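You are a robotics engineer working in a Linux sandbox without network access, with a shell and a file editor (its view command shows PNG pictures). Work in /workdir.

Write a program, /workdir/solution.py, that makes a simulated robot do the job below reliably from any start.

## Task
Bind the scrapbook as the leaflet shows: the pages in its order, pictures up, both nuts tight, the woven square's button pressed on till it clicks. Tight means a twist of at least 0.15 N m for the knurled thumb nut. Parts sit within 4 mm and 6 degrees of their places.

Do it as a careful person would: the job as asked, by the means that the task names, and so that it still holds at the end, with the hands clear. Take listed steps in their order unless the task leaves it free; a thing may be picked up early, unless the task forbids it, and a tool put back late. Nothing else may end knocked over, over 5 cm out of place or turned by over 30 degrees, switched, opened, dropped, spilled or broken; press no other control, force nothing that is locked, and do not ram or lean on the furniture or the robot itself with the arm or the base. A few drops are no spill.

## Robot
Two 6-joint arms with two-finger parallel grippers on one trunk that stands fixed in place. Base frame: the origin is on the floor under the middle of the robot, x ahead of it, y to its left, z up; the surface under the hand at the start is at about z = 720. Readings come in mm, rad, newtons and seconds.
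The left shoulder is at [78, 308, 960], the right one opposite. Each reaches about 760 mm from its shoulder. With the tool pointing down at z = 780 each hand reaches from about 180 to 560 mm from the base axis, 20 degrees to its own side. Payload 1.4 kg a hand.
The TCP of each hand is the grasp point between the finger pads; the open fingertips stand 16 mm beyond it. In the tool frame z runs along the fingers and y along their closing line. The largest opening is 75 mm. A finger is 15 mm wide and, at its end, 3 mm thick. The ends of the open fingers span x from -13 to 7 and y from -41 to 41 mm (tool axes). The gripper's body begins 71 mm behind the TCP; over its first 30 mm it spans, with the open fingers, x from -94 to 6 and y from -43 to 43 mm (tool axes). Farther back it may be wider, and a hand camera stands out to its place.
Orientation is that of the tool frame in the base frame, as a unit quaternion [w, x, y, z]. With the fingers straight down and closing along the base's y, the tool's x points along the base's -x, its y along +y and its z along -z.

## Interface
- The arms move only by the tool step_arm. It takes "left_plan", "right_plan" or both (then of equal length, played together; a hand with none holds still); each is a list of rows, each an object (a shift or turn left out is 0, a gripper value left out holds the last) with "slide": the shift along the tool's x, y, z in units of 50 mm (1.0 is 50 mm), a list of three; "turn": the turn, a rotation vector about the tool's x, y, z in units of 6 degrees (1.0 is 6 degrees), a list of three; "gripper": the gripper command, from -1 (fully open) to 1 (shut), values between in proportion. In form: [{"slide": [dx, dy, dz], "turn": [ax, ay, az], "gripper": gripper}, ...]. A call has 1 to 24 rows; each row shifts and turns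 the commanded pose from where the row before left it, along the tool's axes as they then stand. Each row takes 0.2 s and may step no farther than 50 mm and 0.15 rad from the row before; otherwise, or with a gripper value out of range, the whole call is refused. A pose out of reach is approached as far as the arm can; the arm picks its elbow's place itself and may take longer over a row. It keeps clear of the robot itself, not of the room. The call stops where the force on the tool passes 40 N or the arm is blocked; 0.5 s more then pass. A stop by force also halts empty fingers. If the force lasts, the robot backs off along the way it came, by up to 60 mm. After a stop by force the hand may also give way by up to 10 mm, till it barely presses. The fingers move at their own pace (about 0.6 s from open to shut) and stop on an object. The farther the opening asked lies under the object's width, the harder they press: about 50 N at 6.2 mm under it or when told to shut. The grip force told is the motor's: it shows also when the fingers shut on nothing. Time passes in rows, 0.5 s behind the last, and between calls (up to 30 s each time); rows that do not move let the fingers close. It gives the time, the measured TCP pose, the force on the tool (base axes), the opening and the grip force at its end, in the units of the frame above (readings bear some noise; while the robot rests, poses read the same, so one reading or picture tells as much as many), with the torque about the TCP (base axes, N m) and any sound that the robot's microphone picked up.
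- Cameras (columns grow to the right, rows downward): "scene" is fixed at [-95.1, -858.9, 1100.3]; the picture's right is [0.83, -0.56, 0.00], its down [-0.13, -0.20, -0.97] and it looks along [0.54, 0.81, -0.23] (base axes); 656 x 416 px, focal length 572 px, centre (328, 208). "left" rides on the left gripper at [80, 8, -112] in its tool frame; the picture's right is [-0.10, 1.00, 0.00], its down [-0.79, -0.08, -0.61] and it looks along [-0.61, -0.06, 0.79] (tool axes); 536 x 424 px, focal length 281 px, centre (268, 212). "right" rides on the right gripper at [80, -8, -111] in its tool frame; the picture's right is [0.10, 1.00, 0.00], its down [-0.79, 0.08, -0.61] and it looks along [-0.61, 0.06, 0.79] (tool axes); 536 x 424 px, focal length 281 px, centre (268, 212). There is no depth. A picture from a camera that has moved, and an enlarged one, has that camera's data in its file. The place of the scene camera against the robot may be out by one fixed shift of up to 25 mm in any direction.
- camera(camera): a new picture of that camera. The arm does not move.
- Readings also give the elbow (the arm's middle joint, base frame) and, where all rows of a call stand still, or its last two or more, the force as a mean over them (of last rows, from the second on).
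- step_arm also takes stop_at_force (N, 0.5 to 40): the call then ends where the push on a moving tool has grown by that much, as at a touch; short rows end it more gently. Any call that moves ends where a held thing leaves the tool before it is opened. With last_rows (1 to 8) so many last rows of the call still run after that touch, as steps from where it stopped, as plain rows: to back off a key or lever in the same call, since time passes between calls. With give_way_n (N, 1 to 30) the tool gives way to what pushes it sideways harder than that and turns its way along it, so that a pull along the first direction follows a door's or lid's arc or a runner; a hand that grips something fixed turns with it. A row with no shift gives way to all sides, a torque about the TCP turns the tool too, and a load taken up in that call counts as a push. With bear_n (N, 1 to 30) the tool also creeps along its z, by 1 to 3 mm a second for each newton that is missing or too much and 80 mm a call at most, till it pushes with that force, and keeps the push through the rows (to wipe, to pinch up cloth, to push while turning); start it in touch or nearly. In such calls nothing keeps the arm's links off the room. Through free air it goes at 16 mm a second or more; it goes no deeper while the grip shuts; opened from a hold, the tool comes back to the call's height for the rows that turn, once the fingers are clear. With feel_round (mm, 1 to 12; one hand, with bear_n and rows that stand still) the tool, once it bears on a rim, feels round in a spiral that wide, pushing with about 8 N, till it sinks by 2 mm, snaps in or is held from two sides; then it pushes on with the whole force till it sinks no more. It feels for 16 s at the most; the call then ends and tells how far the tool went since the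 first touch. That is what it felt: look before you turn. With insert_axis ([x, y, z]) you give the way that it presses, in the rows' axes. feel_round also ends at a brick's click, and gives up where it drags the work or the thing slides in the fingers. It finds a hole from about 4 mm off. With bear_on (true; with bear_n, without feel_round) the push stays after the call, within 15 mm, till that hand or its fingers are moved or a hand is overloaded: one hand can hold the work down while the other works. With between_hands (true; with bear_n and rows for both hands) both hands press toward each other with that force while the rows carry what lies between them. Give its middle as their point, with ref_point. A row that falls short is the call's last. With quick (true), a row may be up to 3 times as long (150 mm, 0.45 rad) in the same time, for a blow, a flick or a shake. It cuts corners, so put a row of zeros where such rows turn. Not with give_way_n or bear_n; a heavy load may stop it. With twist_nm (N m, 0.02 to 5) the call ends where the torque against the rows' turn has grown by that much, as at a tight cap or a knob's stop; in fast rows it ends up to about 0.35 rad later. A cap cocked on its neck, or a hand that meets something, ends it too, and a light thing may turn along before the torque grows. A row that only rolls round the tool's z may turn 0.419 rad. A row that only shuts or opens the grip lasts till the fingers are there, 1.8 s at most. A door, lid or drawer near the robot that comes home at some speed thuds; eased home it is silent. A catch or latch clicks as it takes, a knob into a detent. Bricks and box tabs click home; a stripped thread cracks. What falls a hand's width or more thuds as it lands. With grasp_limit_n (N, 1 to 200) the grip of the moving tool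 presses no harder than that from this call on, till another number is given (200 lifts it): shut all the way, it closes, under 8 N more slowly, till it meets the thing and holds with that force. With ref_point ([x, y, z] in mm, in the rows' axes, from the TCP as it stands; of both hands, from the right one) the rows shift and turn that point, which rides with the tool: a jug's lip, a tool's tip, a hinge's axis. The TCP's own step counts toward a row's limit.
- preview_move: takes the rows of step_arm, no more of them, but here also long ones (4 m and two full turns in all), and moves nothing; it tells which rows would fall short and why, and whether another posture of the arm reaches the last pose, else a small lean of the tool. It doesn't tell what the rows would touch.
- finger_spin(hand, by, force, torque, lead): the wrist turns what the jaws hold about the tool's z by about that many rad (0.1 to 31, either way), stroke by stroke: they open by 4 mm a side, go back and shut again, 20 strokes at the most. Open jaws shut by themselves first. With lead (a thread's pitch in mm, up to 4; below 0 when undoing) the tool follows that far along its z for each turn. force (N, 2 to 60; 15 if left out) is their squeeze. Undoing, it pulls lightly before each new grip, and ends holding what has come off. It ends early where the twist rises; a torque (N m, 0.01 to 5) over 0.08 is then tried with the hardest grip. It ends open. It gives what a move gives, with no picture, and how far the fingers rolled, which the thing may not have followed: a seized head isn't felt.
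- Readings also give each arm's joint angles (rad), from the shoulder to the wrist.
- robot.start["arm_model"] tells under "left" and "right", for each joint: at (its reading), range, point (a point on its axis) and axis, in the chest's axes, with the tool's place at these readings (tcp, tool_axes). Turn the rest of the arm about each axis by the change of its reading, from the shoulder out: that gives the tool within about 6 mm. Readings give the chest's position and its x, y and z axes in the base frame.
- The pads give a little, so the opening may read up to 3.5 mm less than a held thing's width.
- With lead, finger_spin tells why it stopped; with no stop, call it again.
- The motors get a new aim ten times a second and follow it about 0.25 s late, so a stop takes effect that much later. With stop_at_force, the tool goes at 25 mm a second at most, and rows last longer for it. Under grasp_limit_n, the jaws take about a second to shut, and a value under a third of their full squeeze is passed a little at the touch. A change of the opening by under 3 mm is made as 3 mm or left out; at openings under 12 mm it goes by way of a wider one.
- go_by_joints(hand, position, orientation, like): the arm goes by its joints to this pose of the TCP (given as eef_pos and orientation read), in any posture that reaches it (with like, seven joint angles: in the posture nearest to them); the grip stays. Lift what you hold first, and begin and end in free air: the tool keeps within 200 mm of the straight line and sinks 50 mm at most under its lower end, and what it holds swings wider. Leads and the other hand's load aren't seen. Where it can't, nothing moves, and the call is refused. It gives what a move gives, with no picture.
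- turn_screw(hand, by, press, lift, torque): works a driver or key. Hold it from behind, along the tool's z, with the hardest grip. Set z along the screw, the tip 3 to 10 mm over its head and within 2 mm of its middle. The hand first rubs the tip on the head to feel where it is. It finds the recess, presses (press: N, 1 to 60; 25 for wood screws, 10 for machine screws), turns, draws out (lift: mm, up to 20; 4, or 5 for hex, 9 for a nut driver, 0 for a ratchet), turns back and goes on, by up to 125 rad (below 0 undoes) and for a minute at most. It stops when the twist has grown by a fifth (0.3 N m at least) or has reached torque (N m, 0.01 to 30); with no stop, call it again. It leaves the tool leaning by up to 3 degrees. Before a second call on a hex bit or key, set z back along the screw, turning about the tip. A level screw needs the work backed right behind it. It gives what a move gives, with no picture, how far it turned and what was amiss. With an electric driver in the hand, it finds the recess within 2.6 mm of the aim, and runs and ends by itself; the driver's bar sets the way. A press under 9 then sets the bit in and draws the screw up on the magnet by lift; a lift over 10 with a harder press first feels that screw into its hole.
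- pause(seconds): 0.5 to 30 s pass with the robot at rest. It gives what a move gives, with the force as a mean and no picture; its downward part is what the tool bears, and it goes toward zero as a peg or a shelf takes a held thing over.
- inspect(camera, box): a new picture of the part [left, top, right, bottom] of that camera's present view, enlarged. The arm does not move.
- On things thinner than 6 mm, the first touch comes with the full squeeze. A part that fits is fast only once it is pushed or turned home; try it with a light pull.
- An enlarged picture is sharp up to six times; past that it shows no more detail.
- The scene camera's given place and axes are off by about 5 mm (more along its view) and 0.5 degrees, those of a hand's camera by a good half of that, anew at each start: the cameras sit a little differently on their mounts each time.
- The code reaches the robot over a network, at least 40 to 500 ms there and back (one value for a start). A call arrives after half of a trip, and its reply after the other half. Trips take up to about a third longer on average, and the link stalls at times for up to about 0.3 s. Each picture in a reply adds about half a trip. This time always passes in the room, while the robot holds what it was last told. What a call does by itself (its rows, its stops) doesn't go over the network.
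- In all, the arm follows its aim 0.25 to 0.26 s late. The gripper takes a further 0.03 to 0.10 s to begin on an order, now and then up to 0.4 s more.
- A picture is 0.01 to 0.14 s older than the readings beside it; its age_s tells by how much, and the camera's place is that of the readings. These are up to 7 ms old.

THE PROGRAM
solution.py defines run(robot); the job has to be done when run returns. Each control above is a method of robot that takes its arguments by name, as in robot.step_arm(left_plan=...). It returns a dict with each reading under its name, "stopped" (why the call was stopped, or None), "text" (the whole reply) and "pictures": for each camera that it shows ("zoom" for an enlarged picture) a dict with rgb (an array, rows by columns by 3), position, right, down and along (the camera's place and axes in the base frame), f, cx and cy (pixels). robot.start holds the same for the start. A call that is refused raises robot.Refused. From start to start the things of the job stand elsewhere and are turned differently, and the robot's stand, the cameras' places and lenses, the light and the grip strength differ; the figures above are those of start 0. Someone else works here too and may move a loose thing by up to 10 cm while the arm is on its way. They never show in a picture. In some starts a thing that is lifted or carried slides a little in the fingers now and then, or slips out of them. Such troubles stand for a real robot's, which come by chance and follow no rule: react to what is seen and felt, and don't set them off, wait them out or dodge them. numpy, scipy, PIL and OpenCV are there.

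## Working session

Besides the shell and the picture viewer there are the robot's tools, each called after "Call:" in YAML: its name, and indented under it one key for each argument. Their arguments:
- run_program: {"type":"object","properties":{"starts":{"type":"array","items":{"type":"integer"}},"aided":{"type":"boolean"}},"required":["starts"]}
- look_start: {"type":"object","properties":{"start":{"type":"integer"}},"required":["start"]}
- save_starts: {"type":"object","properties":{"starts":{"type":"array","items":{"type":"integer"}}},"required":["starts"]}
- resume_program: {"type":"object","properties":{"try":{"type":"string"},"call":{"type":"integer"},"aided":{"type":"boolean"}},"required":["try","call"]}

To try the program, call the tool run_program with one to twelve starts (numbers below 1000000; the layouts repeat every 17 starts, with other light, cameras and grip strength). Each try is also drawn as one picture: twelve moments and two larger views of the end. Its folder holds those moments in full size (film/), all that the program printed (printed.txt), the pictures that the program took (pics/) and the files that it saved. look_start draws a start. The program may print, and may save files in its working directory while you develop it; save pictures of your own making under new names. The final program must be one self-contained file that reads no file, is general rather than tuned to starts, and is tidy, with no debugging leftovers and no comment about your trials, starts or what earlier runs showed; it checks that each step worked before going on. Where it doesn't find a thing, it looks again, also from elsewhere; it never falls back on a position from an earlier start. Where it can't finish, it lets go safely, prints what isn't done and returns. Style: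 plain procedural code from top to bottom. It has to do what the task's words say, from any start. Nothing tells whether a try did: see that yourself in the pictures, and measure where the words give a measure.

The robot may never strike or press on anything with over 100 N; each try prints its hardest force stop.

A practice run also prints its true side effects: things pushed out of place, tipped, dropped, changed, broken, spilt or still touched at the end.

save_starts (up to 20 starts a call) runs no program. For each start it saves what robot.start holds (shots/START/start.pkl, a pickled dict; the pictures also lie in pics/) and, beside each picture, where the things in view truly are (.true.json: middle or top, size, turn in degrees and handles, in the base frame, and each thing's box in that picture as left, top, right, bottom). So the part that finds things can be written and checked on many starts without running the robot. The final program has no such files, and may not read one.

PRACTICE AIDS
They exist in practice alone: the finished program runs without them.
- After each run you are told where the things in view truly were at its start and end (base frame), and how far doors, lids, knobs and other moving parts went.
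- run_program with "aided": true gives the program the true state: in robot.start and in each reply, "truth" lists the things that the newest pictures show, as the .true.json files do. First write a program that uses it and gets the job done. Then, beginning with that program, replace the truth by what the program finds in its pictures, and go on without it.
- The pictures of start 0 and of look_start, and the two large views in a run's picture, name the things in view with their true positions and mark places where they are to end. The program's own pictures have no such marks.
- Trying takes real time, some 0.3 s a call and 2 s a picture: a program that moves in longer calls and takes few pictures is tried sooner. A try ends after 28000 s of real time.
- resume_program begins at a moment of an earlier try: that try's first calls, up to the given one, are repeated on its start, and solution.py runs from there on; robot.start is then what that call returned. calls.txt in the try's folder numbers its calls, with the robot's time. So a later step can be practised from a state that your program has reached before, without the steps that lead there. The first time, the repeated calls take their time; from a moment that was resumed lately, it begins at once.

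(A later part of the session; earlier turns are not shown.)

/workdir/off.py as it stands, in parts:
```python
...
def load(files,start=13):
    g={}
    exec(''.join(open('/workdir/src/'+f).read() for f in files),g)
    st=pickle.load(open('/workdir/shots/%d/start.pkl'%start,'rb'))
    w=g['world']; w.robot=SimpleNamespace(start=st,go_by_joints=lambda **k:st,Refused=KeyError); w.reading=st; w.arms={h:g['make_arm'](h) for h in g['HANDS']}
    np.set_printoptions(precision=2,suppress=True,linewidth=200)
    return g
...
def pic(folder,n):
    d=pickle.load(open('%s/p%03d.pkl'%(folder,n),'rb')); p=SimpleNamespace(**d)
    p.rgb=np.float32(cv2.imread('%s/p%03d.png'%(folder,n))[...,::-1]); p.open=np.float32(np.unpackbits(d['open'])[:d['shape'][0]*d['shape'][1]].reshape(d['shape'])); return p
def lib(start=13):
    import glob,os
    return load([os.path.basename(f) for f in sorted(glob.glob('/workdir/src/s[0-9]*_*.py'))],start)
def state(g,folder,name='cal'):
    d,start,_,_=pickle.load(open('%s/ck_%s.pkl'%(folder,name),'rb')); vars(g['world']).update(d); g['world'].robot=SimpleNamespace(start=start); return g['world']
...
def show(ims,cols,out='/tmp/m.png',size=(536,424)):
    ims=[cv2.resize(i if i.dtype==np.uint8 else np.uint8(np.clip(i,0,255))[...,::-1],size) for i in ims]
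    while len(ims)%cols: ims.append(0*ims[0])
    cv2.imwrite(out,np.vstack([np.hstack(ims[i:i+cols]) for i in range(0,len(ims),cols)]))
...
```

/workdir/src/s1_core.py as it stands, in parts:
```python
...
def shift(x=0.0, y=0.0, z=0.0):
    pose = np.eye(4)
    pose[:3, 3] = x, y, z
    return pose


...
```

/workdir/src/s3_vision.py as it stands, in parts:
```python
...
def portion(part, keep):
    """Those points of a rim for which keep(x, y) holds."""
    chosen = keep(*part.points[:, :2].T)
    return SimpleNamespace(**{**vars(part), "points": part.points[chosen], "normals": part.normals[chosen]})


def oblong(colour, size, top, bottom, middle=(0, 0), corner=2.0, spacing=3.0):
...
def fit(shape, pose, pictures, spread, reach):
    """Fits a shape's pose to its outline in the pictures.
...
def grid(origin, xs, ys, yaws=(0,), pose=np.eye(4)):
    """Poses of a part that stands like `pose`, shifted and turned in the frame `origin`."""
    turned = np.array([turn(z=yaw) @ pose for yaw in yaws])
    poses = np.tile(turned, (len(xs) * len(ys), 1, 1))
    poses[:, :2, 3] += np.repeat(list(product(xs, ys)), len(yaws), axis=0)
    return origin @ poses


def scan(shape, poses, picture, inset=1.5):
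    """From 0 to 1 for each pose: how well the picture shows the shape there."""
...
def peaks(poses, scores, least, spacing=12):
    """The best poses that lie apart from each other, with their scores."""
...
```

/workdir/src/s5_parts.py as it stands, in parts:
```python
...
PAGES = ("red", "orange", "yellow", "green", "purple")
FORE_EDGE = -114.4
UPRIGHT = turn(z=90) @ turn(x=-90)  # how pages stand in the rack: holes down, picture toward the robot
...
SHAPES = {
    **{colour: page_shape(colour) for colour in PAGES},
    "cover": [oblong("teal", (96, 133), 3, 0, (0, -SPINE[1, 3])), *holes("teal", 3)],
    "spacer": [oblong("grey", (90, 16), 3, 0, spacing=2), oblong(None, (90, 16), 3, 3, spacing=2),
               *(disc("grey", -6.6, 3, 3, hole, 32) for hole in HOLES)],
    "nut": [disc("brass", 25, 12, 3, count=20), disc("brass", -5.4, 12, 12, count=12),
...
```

```bash
cd /workdir && ls runs | head -150 | tr '\n' ' '; echo; grep -H "orange score" runs/03[4-8]_*/notes.txt | head -80; ls runs/041_start144 runs/042_start144; ls runs/041_start144/pics | wc -l
```

```text
002_start13 003_start0 004_start13 005_start4 006_start4 007_start4 009_start13 010_start13 010_start30 010_start4 010_start7 011_start13 012_start13 013_start13 014_start0 014_start12 014_start3 015_start0 016_start0 016_start1 016_start12 016_start8 017_start0 017_start12 018_start0 018_start16 019_start0 019_start16 020_start16 021_start0 021_start1 021_start16 021_start3 022_start0 022_start1 022_start16 022_start3 023_start0 023_start1 024_start0 024_start1 024_start16 024_start3 025_start0 026_start0 027_start0 028_start0 029_start0 030_start0 031_start0 032_start102 032_start103 032_start104 032_start105 032_start106 032_start107 032_start108 032_start112 032_start113 032_start116 032_start117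 032_start118 033_start112 034_start119 034_start121 034_start123 034_start124 034_start126 034_start127 034_start128 034_start129 034_start131 034_start132 034_start133 034_start135 035_start0 035_start13 036_start136 036_start137 036_start138 036_start139 036_start140 036_start141 036_start143 036_start145 036_start148 036_start152 037_start1 037_start12 037_start5 037_start8 038_start0 038_start12 038_start16 038_start3 038_start4 038_start5 039_start152 040_start133 041_start142 041_start144 041_start146 041_start147 041_start149 041_start150 041_start151 041_start153 041_start154 041_start169 042_start144 
runs/034_start119/notes.txt: 271 p059 orange score 0.56 share 0.31 [-112.21 -205.92   -0.99]
runs/034_start119/notes.txt: 271 p060 orange score 0.54 share 0.26 [ -85.96 -207.39   -1.01]
runs/034_start119/notes.txt: 274 p062 orange score 0.53 share 0.39 [ -27.87 -236.09   -0.92]
runs/034_start119/notes.txt: 274 p063 orange score 0.52 share 0.18 [ -61.97 -204.75   -0.96]
runs/034_start119/notes.txt: 277 p065 orange score 0.56 share 0.31 [-131.79 -203.66   -1.04]
runs/034_start119/notes.txt: 277 p066 orange score 0.56 share 0.78 [ -93.16 -225.54   -1.33]
runs/034_start121/notes.txt: 276 p059 orange score 0.46 share 0.60 [ -95.69 -224.72   -1.11]
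runs/034_start123/notes.txt: 310 p062 orange score 0.62 share 0.67 [ -93.89 -224.67   -1.96]
runs/034_start124/notes.txt: 283 p059 orange score 0.80 share 0.77 [ -95.48 -224.1    -1.4 ]
runs/034_start126/notes.txt: 333 p063 orange score 0.65 share 0.31 [ -61.24 -235.16   -0.98]
runs/034_start126/notes.txt: 333 p064 orange score 0.59 share 0.44 [ -91.86 -219.79   -0.97]
runs/034_start126/notes.txt: 344 p066 orange score 0.62 share 0.78 [ -93.73 -225.4    -2.05]
runs/034_start127/notes.txt: 250 p060 orange score 0.54 share 0.69 [ -93.94 -224.47   -1.81]
runs/034_start128/notes.txt: 298 p059 orange score 0.44 share 0.64 [ -94.87 -224.79   -1.18]
runs/034_start129/notes.txt: 303 p061 orange score 0.53 share 0.77 [ -94.05 -225.07   -2.11]
runs/034_start131/notes.txt: 295 p059 orange score 0.45 share 0.24 [-108.63 -238.46   -1.1 ]
runs/034_start131/notes.txt: 295 p060 orange score 0.43 share 0.38 [-109.43 -216.82   -1.  ]
runs/034_start131/notes.txt: 297 p062 orange score 0.67 share 0.22 [ -58.03 -241.84   -1.01]
runs/034_start131/notes.txt: 297 p063 orange score 0.64 share 0.37 [ -58.22 -228.06   -0.99]
runs/034_start131/notes.txt: 301 p065 orange score 0.64 share 0.78 [ -95.41 -225.89   -2.42]
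runs/034_start132/notes.txt: 280 p061 orange score 0.54 share 0.27 [-107.97 -239.92   -1.34]
runs/034_start132/notes.txt: 280 p062 orange score 0.46 share 0.28 [ -82.35 -223.82   -1.02]
runs/034_start132/notes.txt: 282 p064 orange score 0.62 share 0.77 [ -94.32 -225.66   -1.42]
runs/034_start133/notes.txt: 276 p062 orange score 0.56 share 0.76 [ -93.53 -226.47   -1.77]
runs/034_start135/notes.txt: 291 p063 orange score 0.53 share 0.69 [ -94.88 -225.41   -1.55]
runs/036_start136/notes.txt: 287 p064 orange score 0.58 share 0.31 [-113.28 -206.02   -0.97]
runs/036_start136/notes.txt: 287 p065 orange score 0.57 share 0.14 [-115.18 -243.51   -1.11]
runs/036_start136/notes.txt: 290 p067 orange score 0.52 share 0.27 [ -60.59 -233.35   -1.  ]
runs/036_start136/notes.txt: 290 p068 orange score 0.52 share 0.24 [ -25.4  -235.47   -1.13]
runs/036_start136/notes.txt: 292 p070 orange score 0.58 share 0.31 [-132.32 -203.79   -1.05]
runs/036_start136/notes.txt: 292 p071 orange score 0.54 share 0.71 [ -95.13 -224.36   -1.32]
runs/036_start137/notes.txt: 258 p061 orange score 0.50 share 0.38 [-114.14 -214.53   -1.  ]
runs/036_start137/notes.txt: 258 p062 orange score 0.47 share 0.71 [ -94.52 -226.42   -1.52]
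runs/036_start138/notes.txt: 292 p062 orange score 0.53 share 0.65 [ -94.83 -226.52   -1.4 ]
runs/036_start139/notes.txt: 304 p062 orange score 0.65 share 0.72 [ -94.88 -224.86   -1.6 ]
runs/036_start140/notes.txt: 276 p063 orange score 0.48 share 0.18 [ -80.94 -242.54   -0.98]
runs/036_start140/notes.txt: 276 p064 orange score 0.47 share 0.69 [ -93.98 -224.65   -1.99]
runs/036_start141/notes.txt: 276 p061 orange score 0.76 share 0.73 [ -94.95 -224.48   -1.17]
runs/036_start143/notes.txt: 283 p063 orange score 0.50 share 0.60 [ -94.88 -226.41   -0.98]
runs/036_start145/notes.txt: 300 p065 orange score 0.47 share 0.27 [ -82.26 -219.4    -0.95]
runs/036_start145/notes.txt: 300 p066 orange score 0.45 share 0.18 [ -40.24 -238.42   -0.99]
runs/036_start145/notes.txt: 303 p068 orange score 0.72 share 0.21 [ -58.1  -245.49   -1.  ]
runs/036_start145/notes.txt: 303 p069 orange score 0.64 share 0.36 [ -58.55 -230.18   -0.99]
runs/036_start145/notes.txt: 313 p071 orange score 0.70 share 0.81 [ -95.89 -224.01   -2.51]
runs/036_start148/notes.txt: 291 p062 orange score 0.44 share 0.22 [-107.32 -242.78   -1.33]
runs/036_start148/notes.txt: 291 p063 orange score 0.43 share 0.65 [ -95.48 -225.29   -1.25]
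runs/036_start152/notes.txt: 326 p061 orange score 0.54 share 0.71 [ -94.76 -225.05   -1.13]
runs/037_start12/notes.txt: 272 p066 orange score 0.46 share 0.66 [ -95.19 -225.48   -1.18]
runs/037_start5/notes.txt: 291 p062 orange score 0.62 share 0.69 [ -94.85 -224.48   -1.23]
runs/037_start8/notes.txt: 239 p061 orange score 0.56 share 0.71 [ -93.69 -224.5    -1.87]
runs/038_start3/notes.txt: 841 p220 orange score 0.64 share 0.75 [ -95.19 -224.41   -1.56]
runs/038_start3/notes.txt: 910 p224 stray orange score 0.50 share 0.24 [ -95.45 -107.35    2.55  -22.24    9.8  -111.29] True
runs/038_start3/notes.txt: 910 p225 stray orange score 0.43 share 0.15 [-85.65 -52.66  -5.58  -5.12   4.47 -90.95] True
runs/038_start3/notes.txt: 910 p226 stray orange score 0.40 share 0.19 [-98.79 -61.94 -26.52  -7.41   4.74 141.84] False
runs/038_start3/notes.txt: 961 p229 stray orange score 0.56 share 0.58 [ -88.33 -106.15  -10.89    5.62    6.03 -102.  ] True
runs/038_start3/notes.txt: 961 p230 stray orange score 0.41 share 0.18 [-52.62 -79.97 -18.9  -21.3    1.86   0.18] True
runs/038_start3/notes.txt: 998 p233 stray orange score 0.41 share 0.12 [ -67.8  -103.27    5.24   -0.24   -6.81   99.51] True
runs/038_start3/notes.txt:1046 p237 stray orange score 0.41 share 0.11 [  58.    245.17  -10.5    -8.6   -15.58 -101.63] True
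runs/038_start3/notes.txt:1065 p239 stray orange score 0.40 share 0.18 [  5.14 162.32  23.17   2.49  -0.03 178.63] False
runs/038_start3/notes.txt:1133 p244 orange score 0.51 share 0.34 [ -27.44 -213.52   -1.94]
runs/038_start3/notes.txt:1133 p245 orange score 0.44 share 0.28 [ -30.54 -233.17   -0.91]
runs/038_start3/notes.txt:1153 p248 orange score 0.74 share 0.52 [-114.1  -243.08   -1.01]
runs/038_start3/notes.txt:1213 p252 stray orange score 0.48 share 0.23 [ -95.18 -107.58    1.94  -22.26    9.6  -111.4 ] True
runs/038_start3/notes.txt:1213 p253 stray orange score 0.42 share 0.12 [-89.12 -53.72  -3.9  -14.28   6.61 -88.38] True
runs/038_start3/notes.txt:1256 p256 stray orange score 0.58 share 0.58 [ -88.49 -106.39  -10.98    5.57    6.17 -102.16] True
runs/038_start3/notes.txt:1256 p257 stray orange score 0.41 share 0.22 [-44.17 -82.85 -54.13  -0.62  -1.12   0.34] False
runs/038_start3/notes.txt:1289 p260 stray orange score 0.41 share 0.14 [ -67.68 -103.48    6.57   -0.79   -5.53   99.73] True
runs/038_start3/notes.txt:1289 p261 stray orange score 0.41 share 0.15 [-36.66 -66.23  31.45   1.71  -9.95  12.02] True
runs/038_start3/notes.txt:1289 p262 stray orange score 0.41 share 0.18 [-26.42 -69.02  50.88  15.98 -12.09   3.66] True
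runs/038_start3/notes.txt:1355 p267 stray orange score 0.41 share 0.19 [   5.81  162.38   23.3    -3.2     0.61 -178.98] False
runs/038_start3/notes.txt:1419 p271 orange score 0.40 share 0.31 [ -49.71 -216.9    -1.04]
runs/038_start3/notes.txt:1421 p273 orange score 0.51 share 0.31 [ -26.84 -214.61   -1.96]
runs/038_start3/notes.txt:1421 p274 orange score 0.44 share 0.24 [ -30.89 -234.34   -0.91]
runs/038_start3/notes.txt:1440 p277 orange score 0.49 share 0.45 [-114.04 -244.94   -1.  ]
runs/038_start3/notes.txt:1440 p278 orange score 0.41 share 0.50 [-102.71 -229.79   -1.02]
runs/038_start3/notes.txt:1499 p282 stray orange score 0.50 share 0.22 [ -94.57 -107.7     1.68  -22.23    9.16 -111.53] True
runs/038_start3/notes.txt:1499 p283 stray orange score 0.41 share 0.14 [-83.93 -52.63  -5.04   0.06   7.99 -91.28] True
runs/038_start3/notes.txt:1547 p286 stray orange score 0.57 share 0.57 [ -88.83 -105.78   -9.29    6.78    6.21 -101.94] True
runs/038_start3/notes.txt:1580 p289 stray orange score 0.42 share 0.12 [ -67.42 -103.46    6.58   -0.72   -6.22   99.84] True
runs/038_start3/notes.txt:1646 p294 stray orange score 0.41 share 0.22 [   8.52  165.65   17.04    0.75    2.82 -178.58] False
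runs/041_start144:
calls.txt
film
film.png
pics
printed.txt
solution.py

runs/042_start144:
calls.txt
film
film.png
printed.txt
solution.py
612
```

```bash
cd /workdir && cat > an40.py <<'EOF'
from off import *
import glob,re,os
g=lib()
ims=[]
for f in ['034_start119','034_start126','034_start131','036_start136','036_start145','034_start124']:
    f='runs/'+f
    n=int(re.search(r'p(\d+) orange score',open(f+'/notes.txt').read()).group(1))-1
    p=pic(f,n); ims.append(p.rgb)
show(ims,3)
EOF
python3 an40.py
```

```text
(no output)
```

View /tmp/m.png

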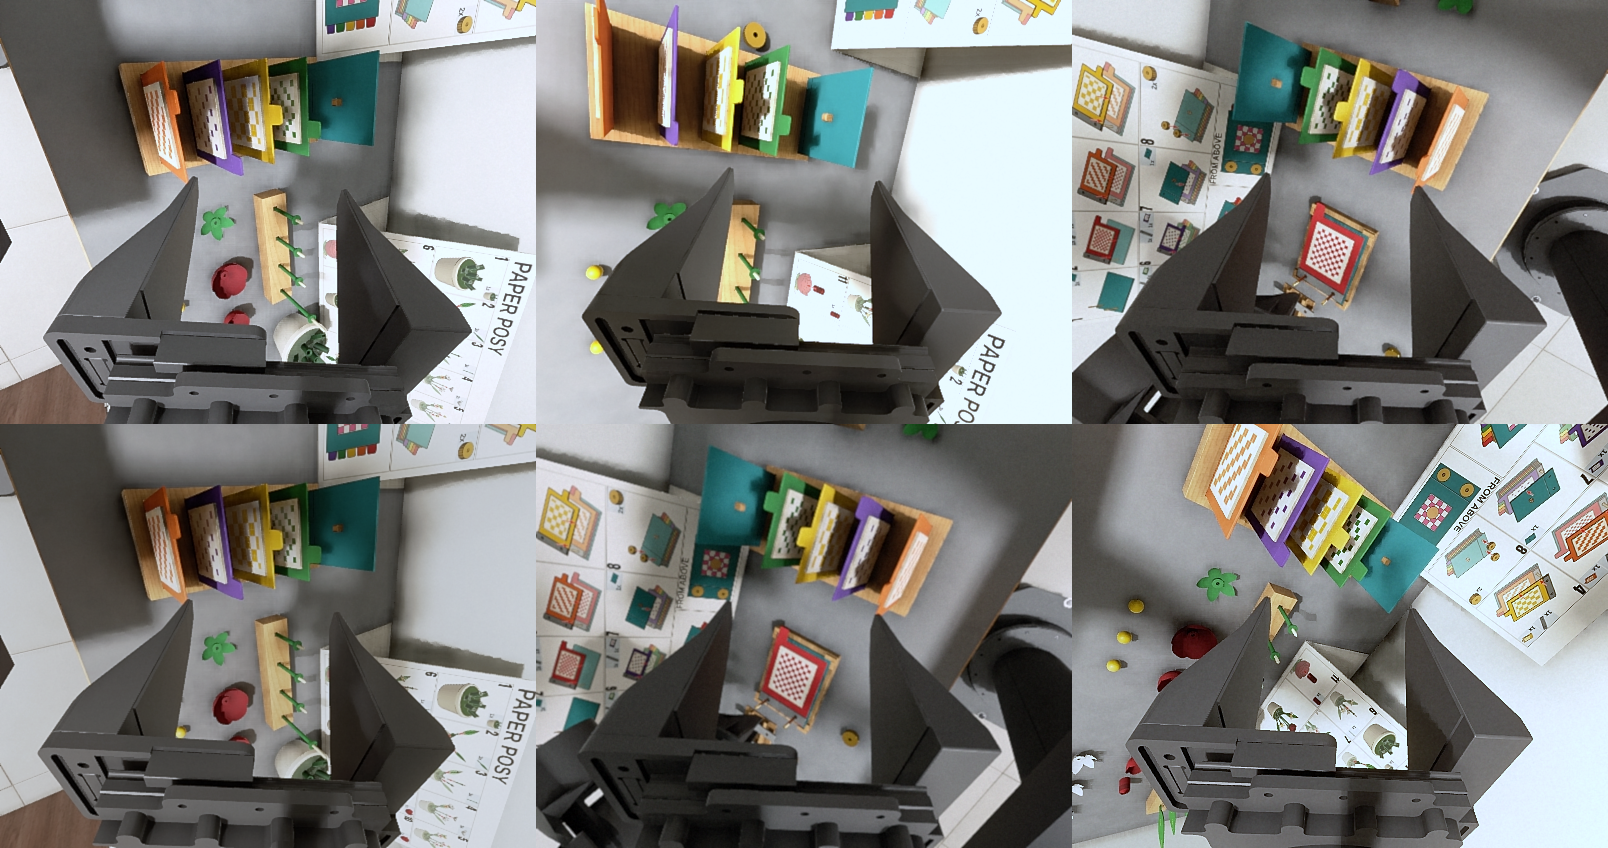

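```bash
cd /workdir && cat > an41.py <<'EOF'
from off import *
import glob,re,os
g=lib()
D=[]
for f in sorted(glob.glob('runs/03[467]_*')):
    if not os.path.exists(f+'/notes.txt') or not os.path.exists(f+'/ck_cal.pkl'): continue
    L=[(int(m[1]),m[2],float(m[3]),float(m[4]),np.array(m[5].split(),float)) for m in re.finditer(r'p(\d+) (red|orange|yellow|green|purple|cover) score (\S+) share (\S+) \[(.*?)\]',open(f+'/notes.txt').read())]
    for kind in ['red','orange','yellow','green','purple','cover']:
        K=[]
        for l in L:
            if l[1]==kind:
                K.append(l)
                if l[3]>0.45: break
        if not K or K[-1][3]<=0.45: continue
        true=pickle.load(open('%s/f%03d.pkl'%(f,K[-1][0]),'rb'))[-1][0]
        book=None
        for n in range(K[0][0]-1,K[-1][0]):
            p=pic(f,n)
            if p.f<300: D.append((f,kind,n,true,K[-1][4]))
pickle.dump(D,open('/tmp/rack.pkl','wb')); print(len(D))
from collections import Counter
print(Counter(d[1] for d in D))
for kind in ['red','orange','yellow','green','purple','cover']:
    a=np.array([d[4] for d in D if d[1]==kind]); print(kind,a.min(0),a.max(0))
EOF
python3 an41.py; ls runs/036_start136/ck_*; nproc
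```

```text
0
Counter()
runs/036_start136/ck_00cal.pkl
runs/036_start136/ck_01red.pkl
runs/036_start136/ck_02spacer.pkl
runs/036_start136/ck_03orange.pkl
runs/036_start136/ck_04spacer.pkl
runs/036_start136/ck_05yellow.pkl
runs/036_start136/ck_06spacer.pkl
runs/036_start136/ck_07green.pkl
runs/036_start136/ck_08spacer.pkl
runs/036_start136/ck_09purple.pkl
runs/036_start136/ck_10spacer.pkl
runs/036_start136/ck_11cover.pkl
runs/036_start136/ck_12nut.pkl
runs/036_start136/ck_13nut.pkl
runs/036_start136/ck_14square.pkl
runs/036_start136/ck_15button.pkl
2Traceback (most recent call last):
  File "/workdir/an41.py", line 24, in <module>
    a=np.array([d[4] for d in D if d[1]==kind]); print(kind,a.min(0),a.max(0))
                                                            ~~~~~^^^
    return umr_minimum(a, axis, None, out, keepdims, initial, where)
ValueError: zero-size array to reduction operation minimum which has no identity
```

```bash
cd /workdir && cat src/s6_hold.py | head -230; sed -n 1,116p src/s7_pages.py
```

```text
# ---------------------------------------------------------------- holding a part under the other hand's eye

TILTS = (10, 15, 20, 25, 30, 35, 40, 45)
YAWS = np.arange(-130, 131, 10)


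def note_held(hand, kind, pose):
    """Notes where in the hand a part is."""
    arm = world.arms[hand]
    arm.held = inv(tool(hand)) @ pose
    arm.load = placed(arm.held, points_of(SHAPES[kind])[::4])


def holds(hand):
    """Whether a hand has a part. Where it has lost one, that is noted as astray."""
    arm = world.arms[hand]
    if arm.load is not None and width(hand) < 0.3 * arm.grasped:
        note("LOST", hand, width(hand), arm.grasped)
        print(f"A part has slipped out of the {hand} hand.")
        arm.load, world.astray = None, tool(hand)[:3, 3]
    return arm.load is not None


def close_on(hand, kind, pose, size, force=200):
    """Shuts the fingers on a part that is `size` mm across, and notes it as held if they come to that."""
    world.arms[hand].grasped = grip(hand, 0, force)
    note("  grip", kind, width(hand), world.reading[hand + "_gripper_force"])
    if not max(size - 4.5, 0.3 * size) < width(hand) < size + 2.5:
        return False
    note_held(hand, kind, pose)
    world.astray = None
    return True


def let_go(hand, opening, rise=45):
    aim_here(hand)
    grip(hand, opening)
    world.arms[hand].load = None
    glide(hand, within_reach(hand, shift(z=rise) @ tool(hand)), 7)


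def holding(hand, pose):
    """The tool's pose at which the held part has this pose."""
    return pose @ inv(world.arms[hand].held)


def open_book(eye):
    """The outline of the posts and, where the pile doesn't hide them from the eye, of the back cover and the jig."""
    def shows(x, y):
        way = np.linspace(0, (world.stack + 8) / eye[2], 8)[:, None]
        return ~((abs(x + way * (eye[0] - x)) < 47.5) & (abs(y + way * (eye[1] - y)) < 66)).any(0)

    return [portion(part, shows) for part in BOOK[:3]] + BOOK[3:]


def closed_book(eye):
    """The outline of the covers. Where the back one shows beyond the front one, it stands in for it.

    Once the nuts are on, what counts is the front cover's peg: then it does so only where the two merge.
    """
    front = SimpleNamespace(**vars(SHAPES["cover"][0]))
    front.points = placed(inv(world.book) @ world.cover, front.points)
    parallax = world.stack / (eye[2] - world.stack)
    beyond = [parallax * ((eye - part.points) * part.normals).sum(1) for part in (front, BACK_COVER)]
    merged = [(0 < gaps) & (gaps < (10 if world.nuts == 2 else np.inf)) for gaps in beyond]
    return [portion(front, lambda x, y: ~merged[0]), portion(BACK_COVER, lambda x, y: merged[1])]


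def take_bearings(hand):
    """Finds, by the book's outline, how far the pose of a hand's camera is off. False if the book doesn't show."""
    bare = world.cover is None
    picture = take(hand, around(BOOK, world.book, 3) if bare else around(SHAPES["cover"], world.cover, 8))
    eye = placed(inv(world.book), picture.pose[:3, 3])
    shape = [part for part in (open_book if bare else closed_book)(eye) if len(part.points)]
    seen, share = fit(shape, world.book, [picture], (2, 2, 2 if bare else 1, 0.5, 0.5, 0.6), 4 if bare else 6)
    world.correction = world.book @ inv(seen) if share > 0.2 else np.eye(4)
    note("  bearings %.2f" % share, hand, eye.round(), gap(world.book, seen) * [1, 1, 1, 57, 57, 57])
    return share > 0.2


def watch(hand, worker, points):
    """Sets a camera up to watch the points over the book."""
    points = np.vstack([points, placed(world.book, points_of(BOOK)[::6])])
    offset = (-30, 150, 200) if hand == "left" else (20, -150, 190)
    if not look(hand, points, np.array(offset), np.vstack([worker, spheres_now(OTHER[hand])])):
        return False
    take(hand)
    return take_bearings(hand)


def close_up(hand, shape, pose, border):
    """An enlarged picture of a shape by the camera whose bearings were taken last."""
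    picture = take(hand, around(shape, inv(world.correction) @ pose, border))
    picture.pose = world.correction @ picture.pose
    return picture


def observe(hand, shape, guesses, spread, reach):
    """A part's pose near one of the guesses as a hand's camera shows it, and the share of its outline that is seen."""
    picture = close_up(hand, shape, guesses[0], 4 + reach)
    best = None
    for guess in guesses:
        for start in (line_up(shape, guess, picture, reach), guess):
            pose, share = fit(shape, start, [picture], spread, max(1.2, reach / 4))
            if best is None or share > best[1] + 0.03:
                best = pose, share
    return best


def measure(hand, kind, reach):
    """The pose of the held part, or None: as the other hand's camera shows it or, on the closed book, the hand's own.

    The part may have slid and turned between the pads, but it keeps flat to them.
    """
    held, eye = world.arms[hand].held, OTHER[hand] if world.cover is None else hand
    if not holds(hand):
        return None
    if eye == hand:
        take_bearings(hand)
    shape, spread = SHAPES[kind], np.r_[2, 2, 2, 0.7 + 3 * np.abs(held[1, :3])]
    pose, share = observe(eye, shape, [tool(hand) @ held], spread, reach)
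    if share < (0.65 if kind == "button" else 0.74):
        note("  doubt %.2f" % share, gap(np.eye(4), inv(world.book @ SPINE) @ pose) * [1, 1, 1, 57.3, 57.3, 57.3])
        slips = [tool(hand) @ shift(z=8) @ turn(y=slip) @ shift(z=-8) @ held
                 for slip in sorted(range(-30, 31, 6), key=abs)]
        slipped, better = observe(eye, shape, slips, spread, 14)
        if better > share + 0.03:
            pose, share = slipped, better
    note("  seen %.2f" % share, gap(np.eye(4), inv(world.book @ SPINE) @ pose) * [1, 1, 1, 57.3, 57.3, 57.3], "moved", gap(tool(hand) @ held, pose)[:3])
    if share < 0.58:
        return None
    note_held(hand, kind, pose)
    return pose


def dip(hand, pose, sink):
    """Lifts the tool and lowers it through a pose to `sink` mm below, each joint always coming from the same side."""
    now = joints(hand)
    high, near, low = (solve(hand, shift(z=z) @ pose, now, True) for z in (11, 3.5, -sink))
    if np.abs(high - now).max() > 0.25 or apart(arm_spheres(hand, low), spheres_now(OTHER[hand])) < 0:
        return False
    back = near - np.where(low >= near, 1, -1) * np.maximum(np.abs(near - high), 3 / LEVER)
    stops, rows = [now, high, back, back, near, near, low], [3, 1, 1, 4, 1, 7]
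    return follow(hand, np.vstack([np.linspace(a, b, n + 1)[1:] for a, b, n in zip(stops, stops[1:], rows)]))


def thread_on(hand, kind, seat, sink, near=0.0):
    """Lowers the held part from the pose `seat`, where it meets the tips, by `sink` mm onto them.

    Where it lands more than `near` mm beside them and doesn't sink, the next dip makes up for the miss.
    """
    arm, enough = world.arms[hand], 4.5 if world.cover is None else 3
    for radius in (0.6, 0.9, 1.2):
        glide(hand, holding(hand, shift(z=14) @ seat), 6)
        if measure(hand, kind, 9) is None or measure(hand, kind, 3) is None:
            return False
        held, lead = arm.held, np.zeros(6)
        for count, aside in enumerate([(0, 0), (0, 0), (0, 0), *circle(radius, 5), *circle(2 * radius, 8)[::-1]]):
            aim = shift(*aside) @ seat
            if not dip(hand, moved(aim, lead) @ inv(held), sink):
                return False
            pose = measure(hand, kind, 5)
            if pose is not None and 1.6 < seat[2, 3] - pose[2, 3] < max(enough, 0.6 * sink):
                glide(hand, holding(hand, shift(z=-sink) @ seat), 1.5, force=(0, 0, -1.5))
                pose = measure(hand, kind, 5)
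            if pose is None:
                return False
            note("  dip", count, np.array(aside), lead[[0, 1, 5]] * [1, 1, 57], np.array(world.reading[hand + "_contact_force"]))
            if seat[2, 3] - pose[2, 3] > enough or norm(gap(seat, pose)[:2]) < near:
                return True
            if norm(gap(held, arm.held) * [1, 1, 1, 40, 40, 40]) > 5:
                break
            lead += np.clip(gap(pose, aim) * [1, 1, 0, 0, 0, 1] * (0.8 if count == 0 else 0.5), -2.2, 2.2)
    return False


def wobble(hand, pose, force):
    """Bears down at a pose of the tool and rubs by 2 mm to all sides."""
    angles = joints(hand)
    for x, y in [*circle(2, 5)[[0, 2, 4, 1, 3]], (0, 0)]:
        follow(hand, [solve(hand, shift(x, y) @ pose, angles, True)] * 3, force=(0, 0, -force))
        note("  rub", gap(pose, tool(hand))[:3], world.reading[hand + "_contact_force"])


def pinch(tilt, below):
    """The tool's pose on a part: closing along the part's y, leaning toward its x, the tips `below` its underside."""
    return shift(z=-below) @ turn(y=-tilt) @ DOWN @ shift(-7 if tilt > 8 else -2, 0, -16)


def suits(hand, pose, opening):
    """Above nought where the open hand can stand at a pose and somewhat over it; 1 at the best."""
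    postures = [solve(hand, shift(z=z) @ pose) for z in (0, 40)]
    if any(angles is None for angles in postures):
        return -1
    fingers, body = np.split(arm_spheres(hand, postures[0], opening), [2 * len(FINGER)])
    below = placed(pose, [2, 0, 16]) - np.outer([0, 4, 8], [0, 0, 1])
    under = [name for name in world.boxes if box_distances(below, set(world.boxes) - {name}).min() < 0]
    return min(*(ease(hand, angles) for angles in postures),
               room(fingers, under) / 10, (room(body, ["loose things"]) - 5) / 30)


def best_yaw(hand, pose, hold, opening, yaws=YAWS):
    """How well a part at a pose can be gripped at best, and the yaw by which the grip is turned for that."""
    return max((suits(hand, pose @ turn(z=yaw) @ hold, opening) - abs(yaw) / 1e4, yaw) for yaw in yaws)


def come_down(hand, pose):
    """Lowers the tool from somewhat over a pose to that pose."""
    glide(hand, shift(z=14) @ pose, 7, within=2)
    glide(hand, pose, 3, within=1.5)


def lift(hand, kind, pose, hold, size, force=200):
    """Comes down on a part, `size` mm across, to the pose `hold` on it, grips it and lifts it."""
    come_down(hand, pose @ hold)
    if not close_on(hand, kind, pose, size, force):
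        let_go(hand, size + 14)
        return False
    glide(hand, shift(z=50) @ pose @ hold, 7)
    return holds(hand)


def pick_up(hand, kind, pose, hold, size, force):
    """Takes a lying part from where it shows from close by."""
    shape = SHAPES[kind]
    if not travel(hand, solve(hand, shift(z=40) @ pose @ hold), size + 14, within=1.5):
        return False
    take(hand)
    close = take(hand, around(shape, pose, 12))
    seen, share = fit(shape, line_up(shape, pose, close, 8), [close], (4, 4, 2, 0.5, 0.5, 2), 1.5)
# ---------------------------------------------------------------- the pile on the posts

THREAD_END = 27.6  # the height of the posts' shoulders, on which a part may hang


def on_spine(height, tilt=0):
    """The pose of a part on the posts."""
    return world.book @ SPINE @ shift(z=height) @ turn(x=-tilt)


def lies_low(pose):
    """Whether a part on the posts has come down to the pile."""
    return gap(world.book, pose)[2] < min(world.stack + 3.5, THREAD_END - 1)


def come_over(spot, opening):
    """Brings the better placed hand over a spot among the posts. Gives it and its pose with the tips on that spot."""
    rise = shift(z=gap(spot, on_spine(TIP + 16))[2])
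    plans = [(*best_yaw(hand, shift(z=5) @ spot, pinch(tilt, 0), opening), hand, tilt)
             for hand, tilt in product(HANDS, TILTS)]
    worth, yaw, hand, tilt = max(plans, key=lambda plan: plan[0] - plan[3] / 100)
    touch = spot @ turn(z=yaw) @ shift(-3) @ pinch(tilt, 0)
    park(OTHER[hand])
    return (hand, touch) if worth > 0 and travel(hand, solve(hand, rise @ touch), opening, within=1.5) else (None, None)


def rub_down(height):
    """Rubs between the posts with shut fingertips, to free a part that hangs on them at this height."""
    hand, touch = come_over(on_spine(max(world.stack + 1, height - 2)), 0)
    if hand:
        glide(hand, touch, 2)
        wobble(hand, touch, 3)
        let_go(hand, 0, TIP + 16 - world.stack)


def seat_book(pose):
    """Takes the book by a post and moves it back into its jig, where a part on the posts shows it to be out."""
    post = on_spine(TIP - 7) @ shift(*HOLES[0])
    away = gap(post, pose @ shift(*HOLES[0], TIP - 7 - world.stack)) * [1, 1, 0, 0, 0, 0]
    hand, touch = come_over(moved(post, away), 24)
    note("seat book", hand, away)
    if hand:
        glide(hand, touch, 3, within=1.5)
        grip(hand, 0, 8)
        glide(hand, moved(touch, -away), 1, within=1)
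        let_go(hand, 24, 25)


def seen_on_posts(eye, kind):
    """The pose of a part that a camera shows threaded on the posts, on the pile or hanging above it; or None."""
    shape, rest = SHAPES[kind], on_spine(world.stack)
    hung = on_spine(THREAD_END, 0 if kind == "spacer" else np.degrees((THREAD_END - world.stack) / FORE_EDGE))
    pose, share = observe(eye, shape, [rest, hung], (1, 1, 3, 2, 2, 1), 5)
    note("laid %.2f" % share, gap(rest, pose) * [1, 1, 1, 57, 57, 57])
    leeway = 9 if share > 0.75 and gap(rest, pose)[2] < 7 else 3.5
    if share <= 0.58 or norm(gap(rest, pose)[:2]) >= leeway:
        return None
    return pose if scan(shape, pose[None], close_up(eye, shape, pose, 8))[0] > 0.4 else None


def joins_pile(hand, kind):
    """Checks that the part just let go lies on the pile, sets right what doesn't, and counts the part in."""
    rest, eye, watching, unseen = on_spine(world.stack), OTHER[hand], world.astray is None, 0
    for count in range(9):
        pose = seen_on_posts(eye, kind) if watching else None
        if pose is None:
            unseen += 1
            eye = OTHER[eye] if count else eye
            if unseen == 4:
                world.astray = rest[:3, 3]
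                break
        elif norm(gap(rest, pose)[:2]) > 3.5:
            if count:
                seat_book(pose)
        elif lies_low(pose):
            if kind == "cover":
                world.cover = shift(*gap(rest, pose)[:2]) @ rest @ turn(z=heading(inv(rest) @ pose))
            world.stack += 1.85 if kind in PAGES else 3
            put_box("book", world.book, (-48, -80, 0), (48, 67, world.stack))
            return True
        elif count:
            rub_down(gap(world.book, pose)[2])
        park(OTHER[eye])
        watching = watch(eye, np.zeros((0, 4)), placed(rest, points_of(SHAPES[kind])[::5]))
    return False


# ---------------------------------------------------------------- pages

ALONG_PAGE = turn(x=-90) @ turn(z=180)
PAGE_GRIPS = [shift(-5, -82, 2.5) @ turn(z=-lean) @ ALONG_PAGE for lean in (17, 8, 28)]
PAGE_TILT = 26.5


def laying_down():
    """Poses of the open right hand that let a page's fore edge slide off its lower finger, and take it away."""
    return [world.book @ shift(-3, y, world.stack + z) @ turn(x=-tilt) @ ALONG_PAGE @ shift(0, FULL_OPENING / 2, -16)
            for y, z, tilt in ((-52, 9, 50), (-94, 6, 58), (-100, 70, 58))]


def pull_out(foot):
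    """Lifts what the right hand holds out of its slot, leaning it about `foot` only where the reach asks for it."""
    start, pull = tool("right"), 0
    for _ in range(10):
        rise = gap(start, tool("right"))[2]
        note("lifted", width("right"), pull, world.reading["right_contact_force"], gap(start, tool("right")) * [1, 1, 1, 57, 57, 57])
        if rise > 24 or not holds("right"):
            break
        glide("right", within_reach("right", shift(z=rise + 10) @ start, foot, 0), 4, force=(0, 0, pull))
        pull = pull + 2.5 if gap(start, tool("right"))[2] < rise + 3 else pull / 2
    else:
        glide("right", start, 4)
        world.arms["right"].load = None
    return holds("right")
```

```bash
cd /workdir && sed -i 's/ck_cal.pkl/ck_00cal.pkl/' an41.py && python3 an41.py && cat > an42.py <<'EOF'
from off import *
import sys
g=lib(); globals().update({k:g[k] for k in 'portion oblong grid shift UPRIGHT scan peaks SHAPES PAGES inv norm fit FORE_EDGE edge'.split()})
D=pickle.load(open('/tmp/rack.pkl','rb'))
def top(kind): return [portion(part, lambda x, y: y < -90) for part in SHAPES[kind][:2]]
def block(kind): return [portion(SHAPES[kind][2], lambda x, y: y < -90)]
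def white(kind): return [portion(oblong("grey",(66.2,79.7),5,5,(0,-64)), lambda x, y: y < -90)]
V={'old':lambda k:top(k),'white':lambda k:top(k)+white(k),'block':lambda k:top(k)+block(k)}
for f,kind,n,true,_ in D:
    if kind!=sys.argv[1]: continue
    w=state(g,f,'00cal'); p=pic(f,n)
    poses = grid(w.book @ shift(z=-1), np.arange(-140, 150, 1.5), np.arange(-245, -204, 2), pose=UPRIGHT)
    out=[]
    for name,v in V.items():
        s=scan(v(kind),poses,p); d=norm(poses[:,:3,3]-true[:3,3],axis=1)
        pk=peaks(poses,s,0.3); rank=[i for i,(q,_) in enumerate(pk) if norm(q[:3,3]-true[:3,3])<6]
        out.append('%s true %.2f false %.2f rank %s'%(name,s[d<4].max(),s[d>12].max(),rank[:1]))
    print(f[5:],n,(inv(w.book)@p.pose)[:3,3].round(),' | '.join(out))
EOF
python3 an42.py orange
```

```text
149
Counter({'orange': 35, 'red': 26, 'yellow': 22, 'green': 22, 'purple': 22, 'cover': 22})
red [  71.83 -229.54   -1.8 ] [  75.1  -221.66    0.34]
orange [ -95.89 -226.52   -2.51] [ -93.16 -224.01   -0.98]
yellow [ -12.11 -227.24   -2.29] [  -9.17 -224.51   -0.25]
green [  30.05 -226.81   -2.22] [  32.55 -224.57   -0.79]
purple [ -53.56 -226.55   -2.85] [ -51.09 -223.89   -1.4 ]
cover [ 116.27 -229.69    0.24] [ 118.85 -224.67    2.65]
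034_start119 58 [-150. -203.  339.] old true 0.46 false 0.56 rank [5] | white true 0.51 false 0.47 rank [0] | block true 0.65 false 0.55 rank [0]
034_start119 61 [ -81. -207.  339.] old true 0.42 false 0.53 rank [6] | white true 0.28 false 0.35 rank [] | block true 0.53 false 0.49 rank [0]
034_start119 64 [-220. -195.  342.] old true 0.56 false 0.56 rank [0] | white true 0.70 false 0.48 rank [0] | block true 0.69 false 0.45 rank [0]
034_start121 58 [-155. -243.  341.] old true 0.46 false 0.43 rank [0] | white true 0.50 false 0.54 rank [1] | block true 0.66 false 0.44 rank [0]
034_start123 61 [-155. -230.  344.] old true 0.64 false 0.48 rank [0] | white true 0.64 false 0.51 rank [0] | block true 0.76 false 0.49 rank [0]
034_start124 58 [-175. -200.  333.] old true 0.80 false 0.39 rank [0] | white true 0.76 false 0.57 rank [0] | block true 0.82 false 0.52 rank [0]
034_start126 62 [ -86. -246.  343.] old true 0.51 false 0.65 rank [1] | white true 0.39 false 0.50 rank [4] | block true 0.57 false 0.50 rank []
034_start126 65 [-209. -232.  355.] old true 0.62 false 0.44 rank [0] | white true 0.78 false 0.50 rank [0] | block true 0.75 false 0.42 rank [0]
034_start127 59 [-157. -230.  344.] old true 0.55 false 0.43 rank [0] | white true 0.61 false 0.47 rank [0] | block true 0.71 false 0.50 rank [0]
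034_start128 58 [-137. -248.  355.] old true 0.44 false 0.42 rank [0] | white true 0.47 false 0.49 rank [2] | block true 0.66 false 0.49 rank [0]
034_start129 60 [-156. -225.  345.] old true 0.56 false 0.48 rank [0] | white true 0.63 false 0.45 rank [0] | block true 0.72 false 0.46 rank [0]
034_start131 58 [-136. -245.  355.] old true 0.43 false 0.45 rank [2] | white true 0.45 false 0.47 rank [1] | block true 0.66 false 0.48 rank [0]
034_start131 61 [ -66. -242.  350.] old true 0.64 false 0.66 rank [2] | white true 0.44 false 0.43 rank [0] | block true 0.67 false 0.50 rank [0]
034_start131 64 [-202. -251.  355.] old true 0.64 false 0.42 rank [0] | white true 0.78 false 0.44 rank [0] | block true 0.76 false 0.44 rank [0]
034_start132 60 [-138. -252.  358.] old true 0.45 false 0.54 rank [5] | white true 0.44 false 0.51 rank [2] | block true 0.69 false 0.50 rank [0]
034_start132 63 [ -73. -250.  357.] old true 0.62 false 0.61 rank [0] | white true 0.40 false 0.49 rank [1] | block true 0.69 false 0.51 rank [0]
034_start133 61 [-154. -227.  343.] old true 0.58 false 0.43 rank [0] | white true 0.51 false 0.48 rank [0] | block true 0.74 false 0.48 rank [0]
034_start135 62 [-151. -232.  338.] old true 0.59 false 0.48 rank [0] | white true 0.68 false 0.56 rank [0] | block true 0.74 false 0.51 rank [0]
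036_start136 63 [-149. -205.  342.] old true 0.47 false 0.58 rank [6] | white true 0.45 false 0.41 rank [0] | block true 0.66 false 0.55 rank [0]
036_start136 66 [ -81. -208.  341.] old true 0.42 false 0.52 rank [21] | white true 0.28 false 0.33 rank [] | block true 0.53 false 0.50 rank [0]
036_start136 69 [-219. -196.  344.] old true 0.53 false 0.58 rank [1] | white true 0.67 false 0.47 rank [0] | block true 0.69 false 0.48 rank [0]
036_start137 60 [-154. -231.  346.] old true 0.48 false 0.50 rank [1] | white true 0.38 false 0.33 rank [0] | block true 0.65 false 0.54 rank [0]
036_start138 61 [-149. -248.  342.] old true 0.52 false 0.43 rank [0] | white true 0.57 false 0.50 rank [0] | block true 0.66 false 0.43 rank [0]
036_start139 61 [-170. -204.  326.] old true 0.66 false 0.41 rank [0] | white true 0.74 false 0.57 rank [0] | block true 0.77 false 0.53 rank [0]
036_start140 62 [-153. -230.  339.] old true 0.48 false 0.48 rank [1] | white true 0.58 false 0.46 rank [0] | block true 0.69 false 0.45 rank [0]
036_start141 60 [-175. -204.  336.] old true 0.78 false 0.42 rank [0] | white true 0.79 false 0.56 rank [0] | block true 0.82 false 0.52 rank [0]
036_start143 62 [-157. -247.  344.] old true 0.49 false 0.43 rank [0] | white true 0.61 false 0.49 rank [0] | block true 0.67 false 0.46 rank [0]
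036_start145 64 [-134. -250.  354.] old true 0.43 false 0.49 rank [3] | white true 0.45 false 0.51 rank [2] | block true 0.68 false 0.56 rank [0]
036_start145 67 [ -65. -245.  350.] old true 0.64 false 0.72 rank [1] | white true 0.40 false 0.45 rank [2] | block true 0.67 false 0.51 rank [0]
036_start145 70 [-242. -184.  330.] old true 0.70 false 0.33 rank [0] | white true 0.81 false 0.44 rank [0] | block true 0.79 false 0.37 rank [0]
036_start148 61 [-137. -249.  357.] old true 0.44 false 0.44 rank [1] | white true 0.45 false 0.48 rank [1] | block true 0.68 false 0.48 rank [0]
036_start152 60 [-158. -233.  339.] old true 0.59 false 0.43 rank [0] | white true 0.71 false 0.53 rank [0] | block true 0.73 false 0.49 rank [0]
037_start12 65 [-140. -247.  353.] old true 0.46 false 0.42 rank [0] | white true 0.43 false 0.47 rank [2] | block true 0.59 false 0.45 rank [0]
037_start5 61 [-179. -204.  334.] old true 0.63 false 0.37 rank [0] | white true 0.71 false 0.55 rank [0] | block true 0.75 false 0.54 rank [0]
037_start8 60 [-152. -229.  344.] old true 0.55 false 0.44 rank [0] | white true 0.62 false 0.46 rank [0] | block true 0.73 false 0.43 rank [0]
```

```bash
cd /workdir && cat > an43.py <<'EOF'
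from off import *
import glob,re,os
g=lib(); globals().update({k:g[k] for k in 'portion oblong grid shift UPRIGHT scan peaks SHAPES PAGES inv norm fit gap'.split()})
R={}
for f in sorted(glob.glob('runs/03[4678]_*')):
    if not os.path.exists(f+'/notes.txt') or not os.path.exists(f+'/ck_00cal.pkl'): continue
    w=state(g,f,'00cal')
    for m in re.finditer(r'p(\d+) (red|orange|yellow|green|purple|cover) score (\S+) share (\S+) \[(.*?)\]',open(f+'/notes.txt').read()):
        n,kind=int(m[1]),m[2]; p=pic(f,n); shape,start,pp,spread,reach,out=pickle.load(open('%s/f%03d.pkl'%(f,n),'rb'))
        xy=(inv(w.book)@out[0])[:2,3]; ok=norm(xy-[dict(red=73.5,orange=-94.5,yellow=-10.5,green=31.5,purple=-52.5,cover=117.5)[kind],-225.5])<5.5
        if kind=='cover': R.setdefault((kind,ok),[]).append((out[1],out[1],0,0,0,0)); continue
        sh=[portion(part, lambda x, y: y < -90) for part in SHAPES[kind][:3]]
        q,s=fit(sh,start,[p],spread,reach)
        R.setdefault((kind,ok),[]).append((out[1],s,*(inv(w.book)@q)[:3,3]-(inv(w.book)@out[0])[:3,3],scan(sh,q[None],p)[0]))
for k,v in sorted(R.items()):
    v=np.array(v); print(k,len(v),'min',v.min(0),'max',v.max(0),'mean',v.mean(0))
print(np.sort(np.array(R['orange',True])[:,1])); print(np.sort(np.array(R['orange',False])[:,1]))
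EOF
python3 an43.py; for k in red yellow green purple; do python3 an42.py $k | awk -F'|' '{print $1 "|" $3}' | sed 's/.*\] old/old/' | awk -v k=$k '{d1=$3-$5; d2=$11-$13; if(NR==1||d1<m1)m1=d1; if(NR==1||d2<m2)m2=d2; if(NR==1||$11<t)t=$11} END{print k, "least margin old",m1,"block",m2,"least true",t}'; done
```

```text
('cover', np.False_) 22 min [0.77 0.77 0.   0.   0.   0.  ] max [0.93 0.93 0.   0.   0.   0.  ] mean [0.91 0.91 0.   0.   0.   0.  ]
('cover', np.True_) 22 min [0.52 0.52 0.   0.   0.   0.  ] max [0.65 0.65 0.   0.   0.   0.  ] mean [0.62 0.62 0.   0.   0.   0.  ]
('green', np.True_) 22 min [ 0.77  0.84 -0.01 -0.2   0.1   0.94] max [0.81 0.86 1.25 0.07 0.31 1.  ] mean [ 0.8   0.86  0.68 -0.06  0.21  0.99]
('orange', np.False_) 53 min [  0.14   0.12 -10.86  -6.23  -0.27   0.  ] max [0.54 0.43 6.81 6.83 1.05 0.67] mean [ 0.32  0.28 -1.39 -0.12  0.13  0.4 ]
('orange', np.True_) 27 min [ 0.6   0.56 -0.93 -0.67 -0.81  0.57] max [0.81 0.86 0.41 0.24 0.   0.85] mean [ 0.71  0.78 -0.2  -0.09 -0.28  0.71]
('purple', np.True_) 22 min [ 0.77  0.84  0.41 -0.32 -0.08  0.88] max [0.81 0.86 1.26 0.07 0.39 1.  ] mean [ 0.8   0.86  0.94 -0.16  0.19  0.95]
('red', np.True_) 32 min [ 0.78  0.83 -0.74 -0.33 -0.35  0.99] max [0.81 0.86 1.02 0.09 0.11 1.  ] mean [ 0.8   0.86  0.17 -0.07 -0.03  1.  ]
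('yellow', np.False_) 34 min [ 0.12  0.11 -9.63 -1.02 -0.26  0.16] max [0.33 0.37 3.6  6.09 0.13 0.5 ] mean [ 0.26  0.2  -0.22  1.51 -0.05  0.37]
('yellow', np.True_) 23 min [ 0.6   0.71 -0.3  -0.75 -0.9   0.56] max [0.81 0.86 1.16 0.08 0.05 0.95] mean [ 0.77  0.82  0.17 -0.2  -0.21  0.86]
[0.56 0.67 0.7  0.71 0.72 0.74 0.74 0.75 0.76 0.77 0.77 0.78 0.78 0.78 0.79 0.79 0.79 0.8  0.81 0.81 0.82 0.82 0.84 0.85 0.85 0.85 0.86]
[0.12 0.15 0.15 0.16 0.16 0.19 0.19 0.19 0.21 0.21 0.22 0.22 0.22 0.22 0.23 0.24 0.24 0.24 0.25 0.25 0.25 0.25 0.25 0.25 0.25 0.26 0.27 0.27 0.28 0.28 0.29 0.29 0.31 0.33 0.33 0.34 0.34 0.35 0.35
 0.35 0.35 0.35 0.36 0.37 0.37 0.37 0.38 0.38 0.38 0.39 0.4  0.4  0.43]
red least margin old 0.45 block 0.36 least true 0.84
yellow least margin old -0.01 block -0.04 least true 0.42
green least margin old 0.36 block 0.33 least true 0.75
purple least margin old 0.58 block 0.45 least true 0.88
```

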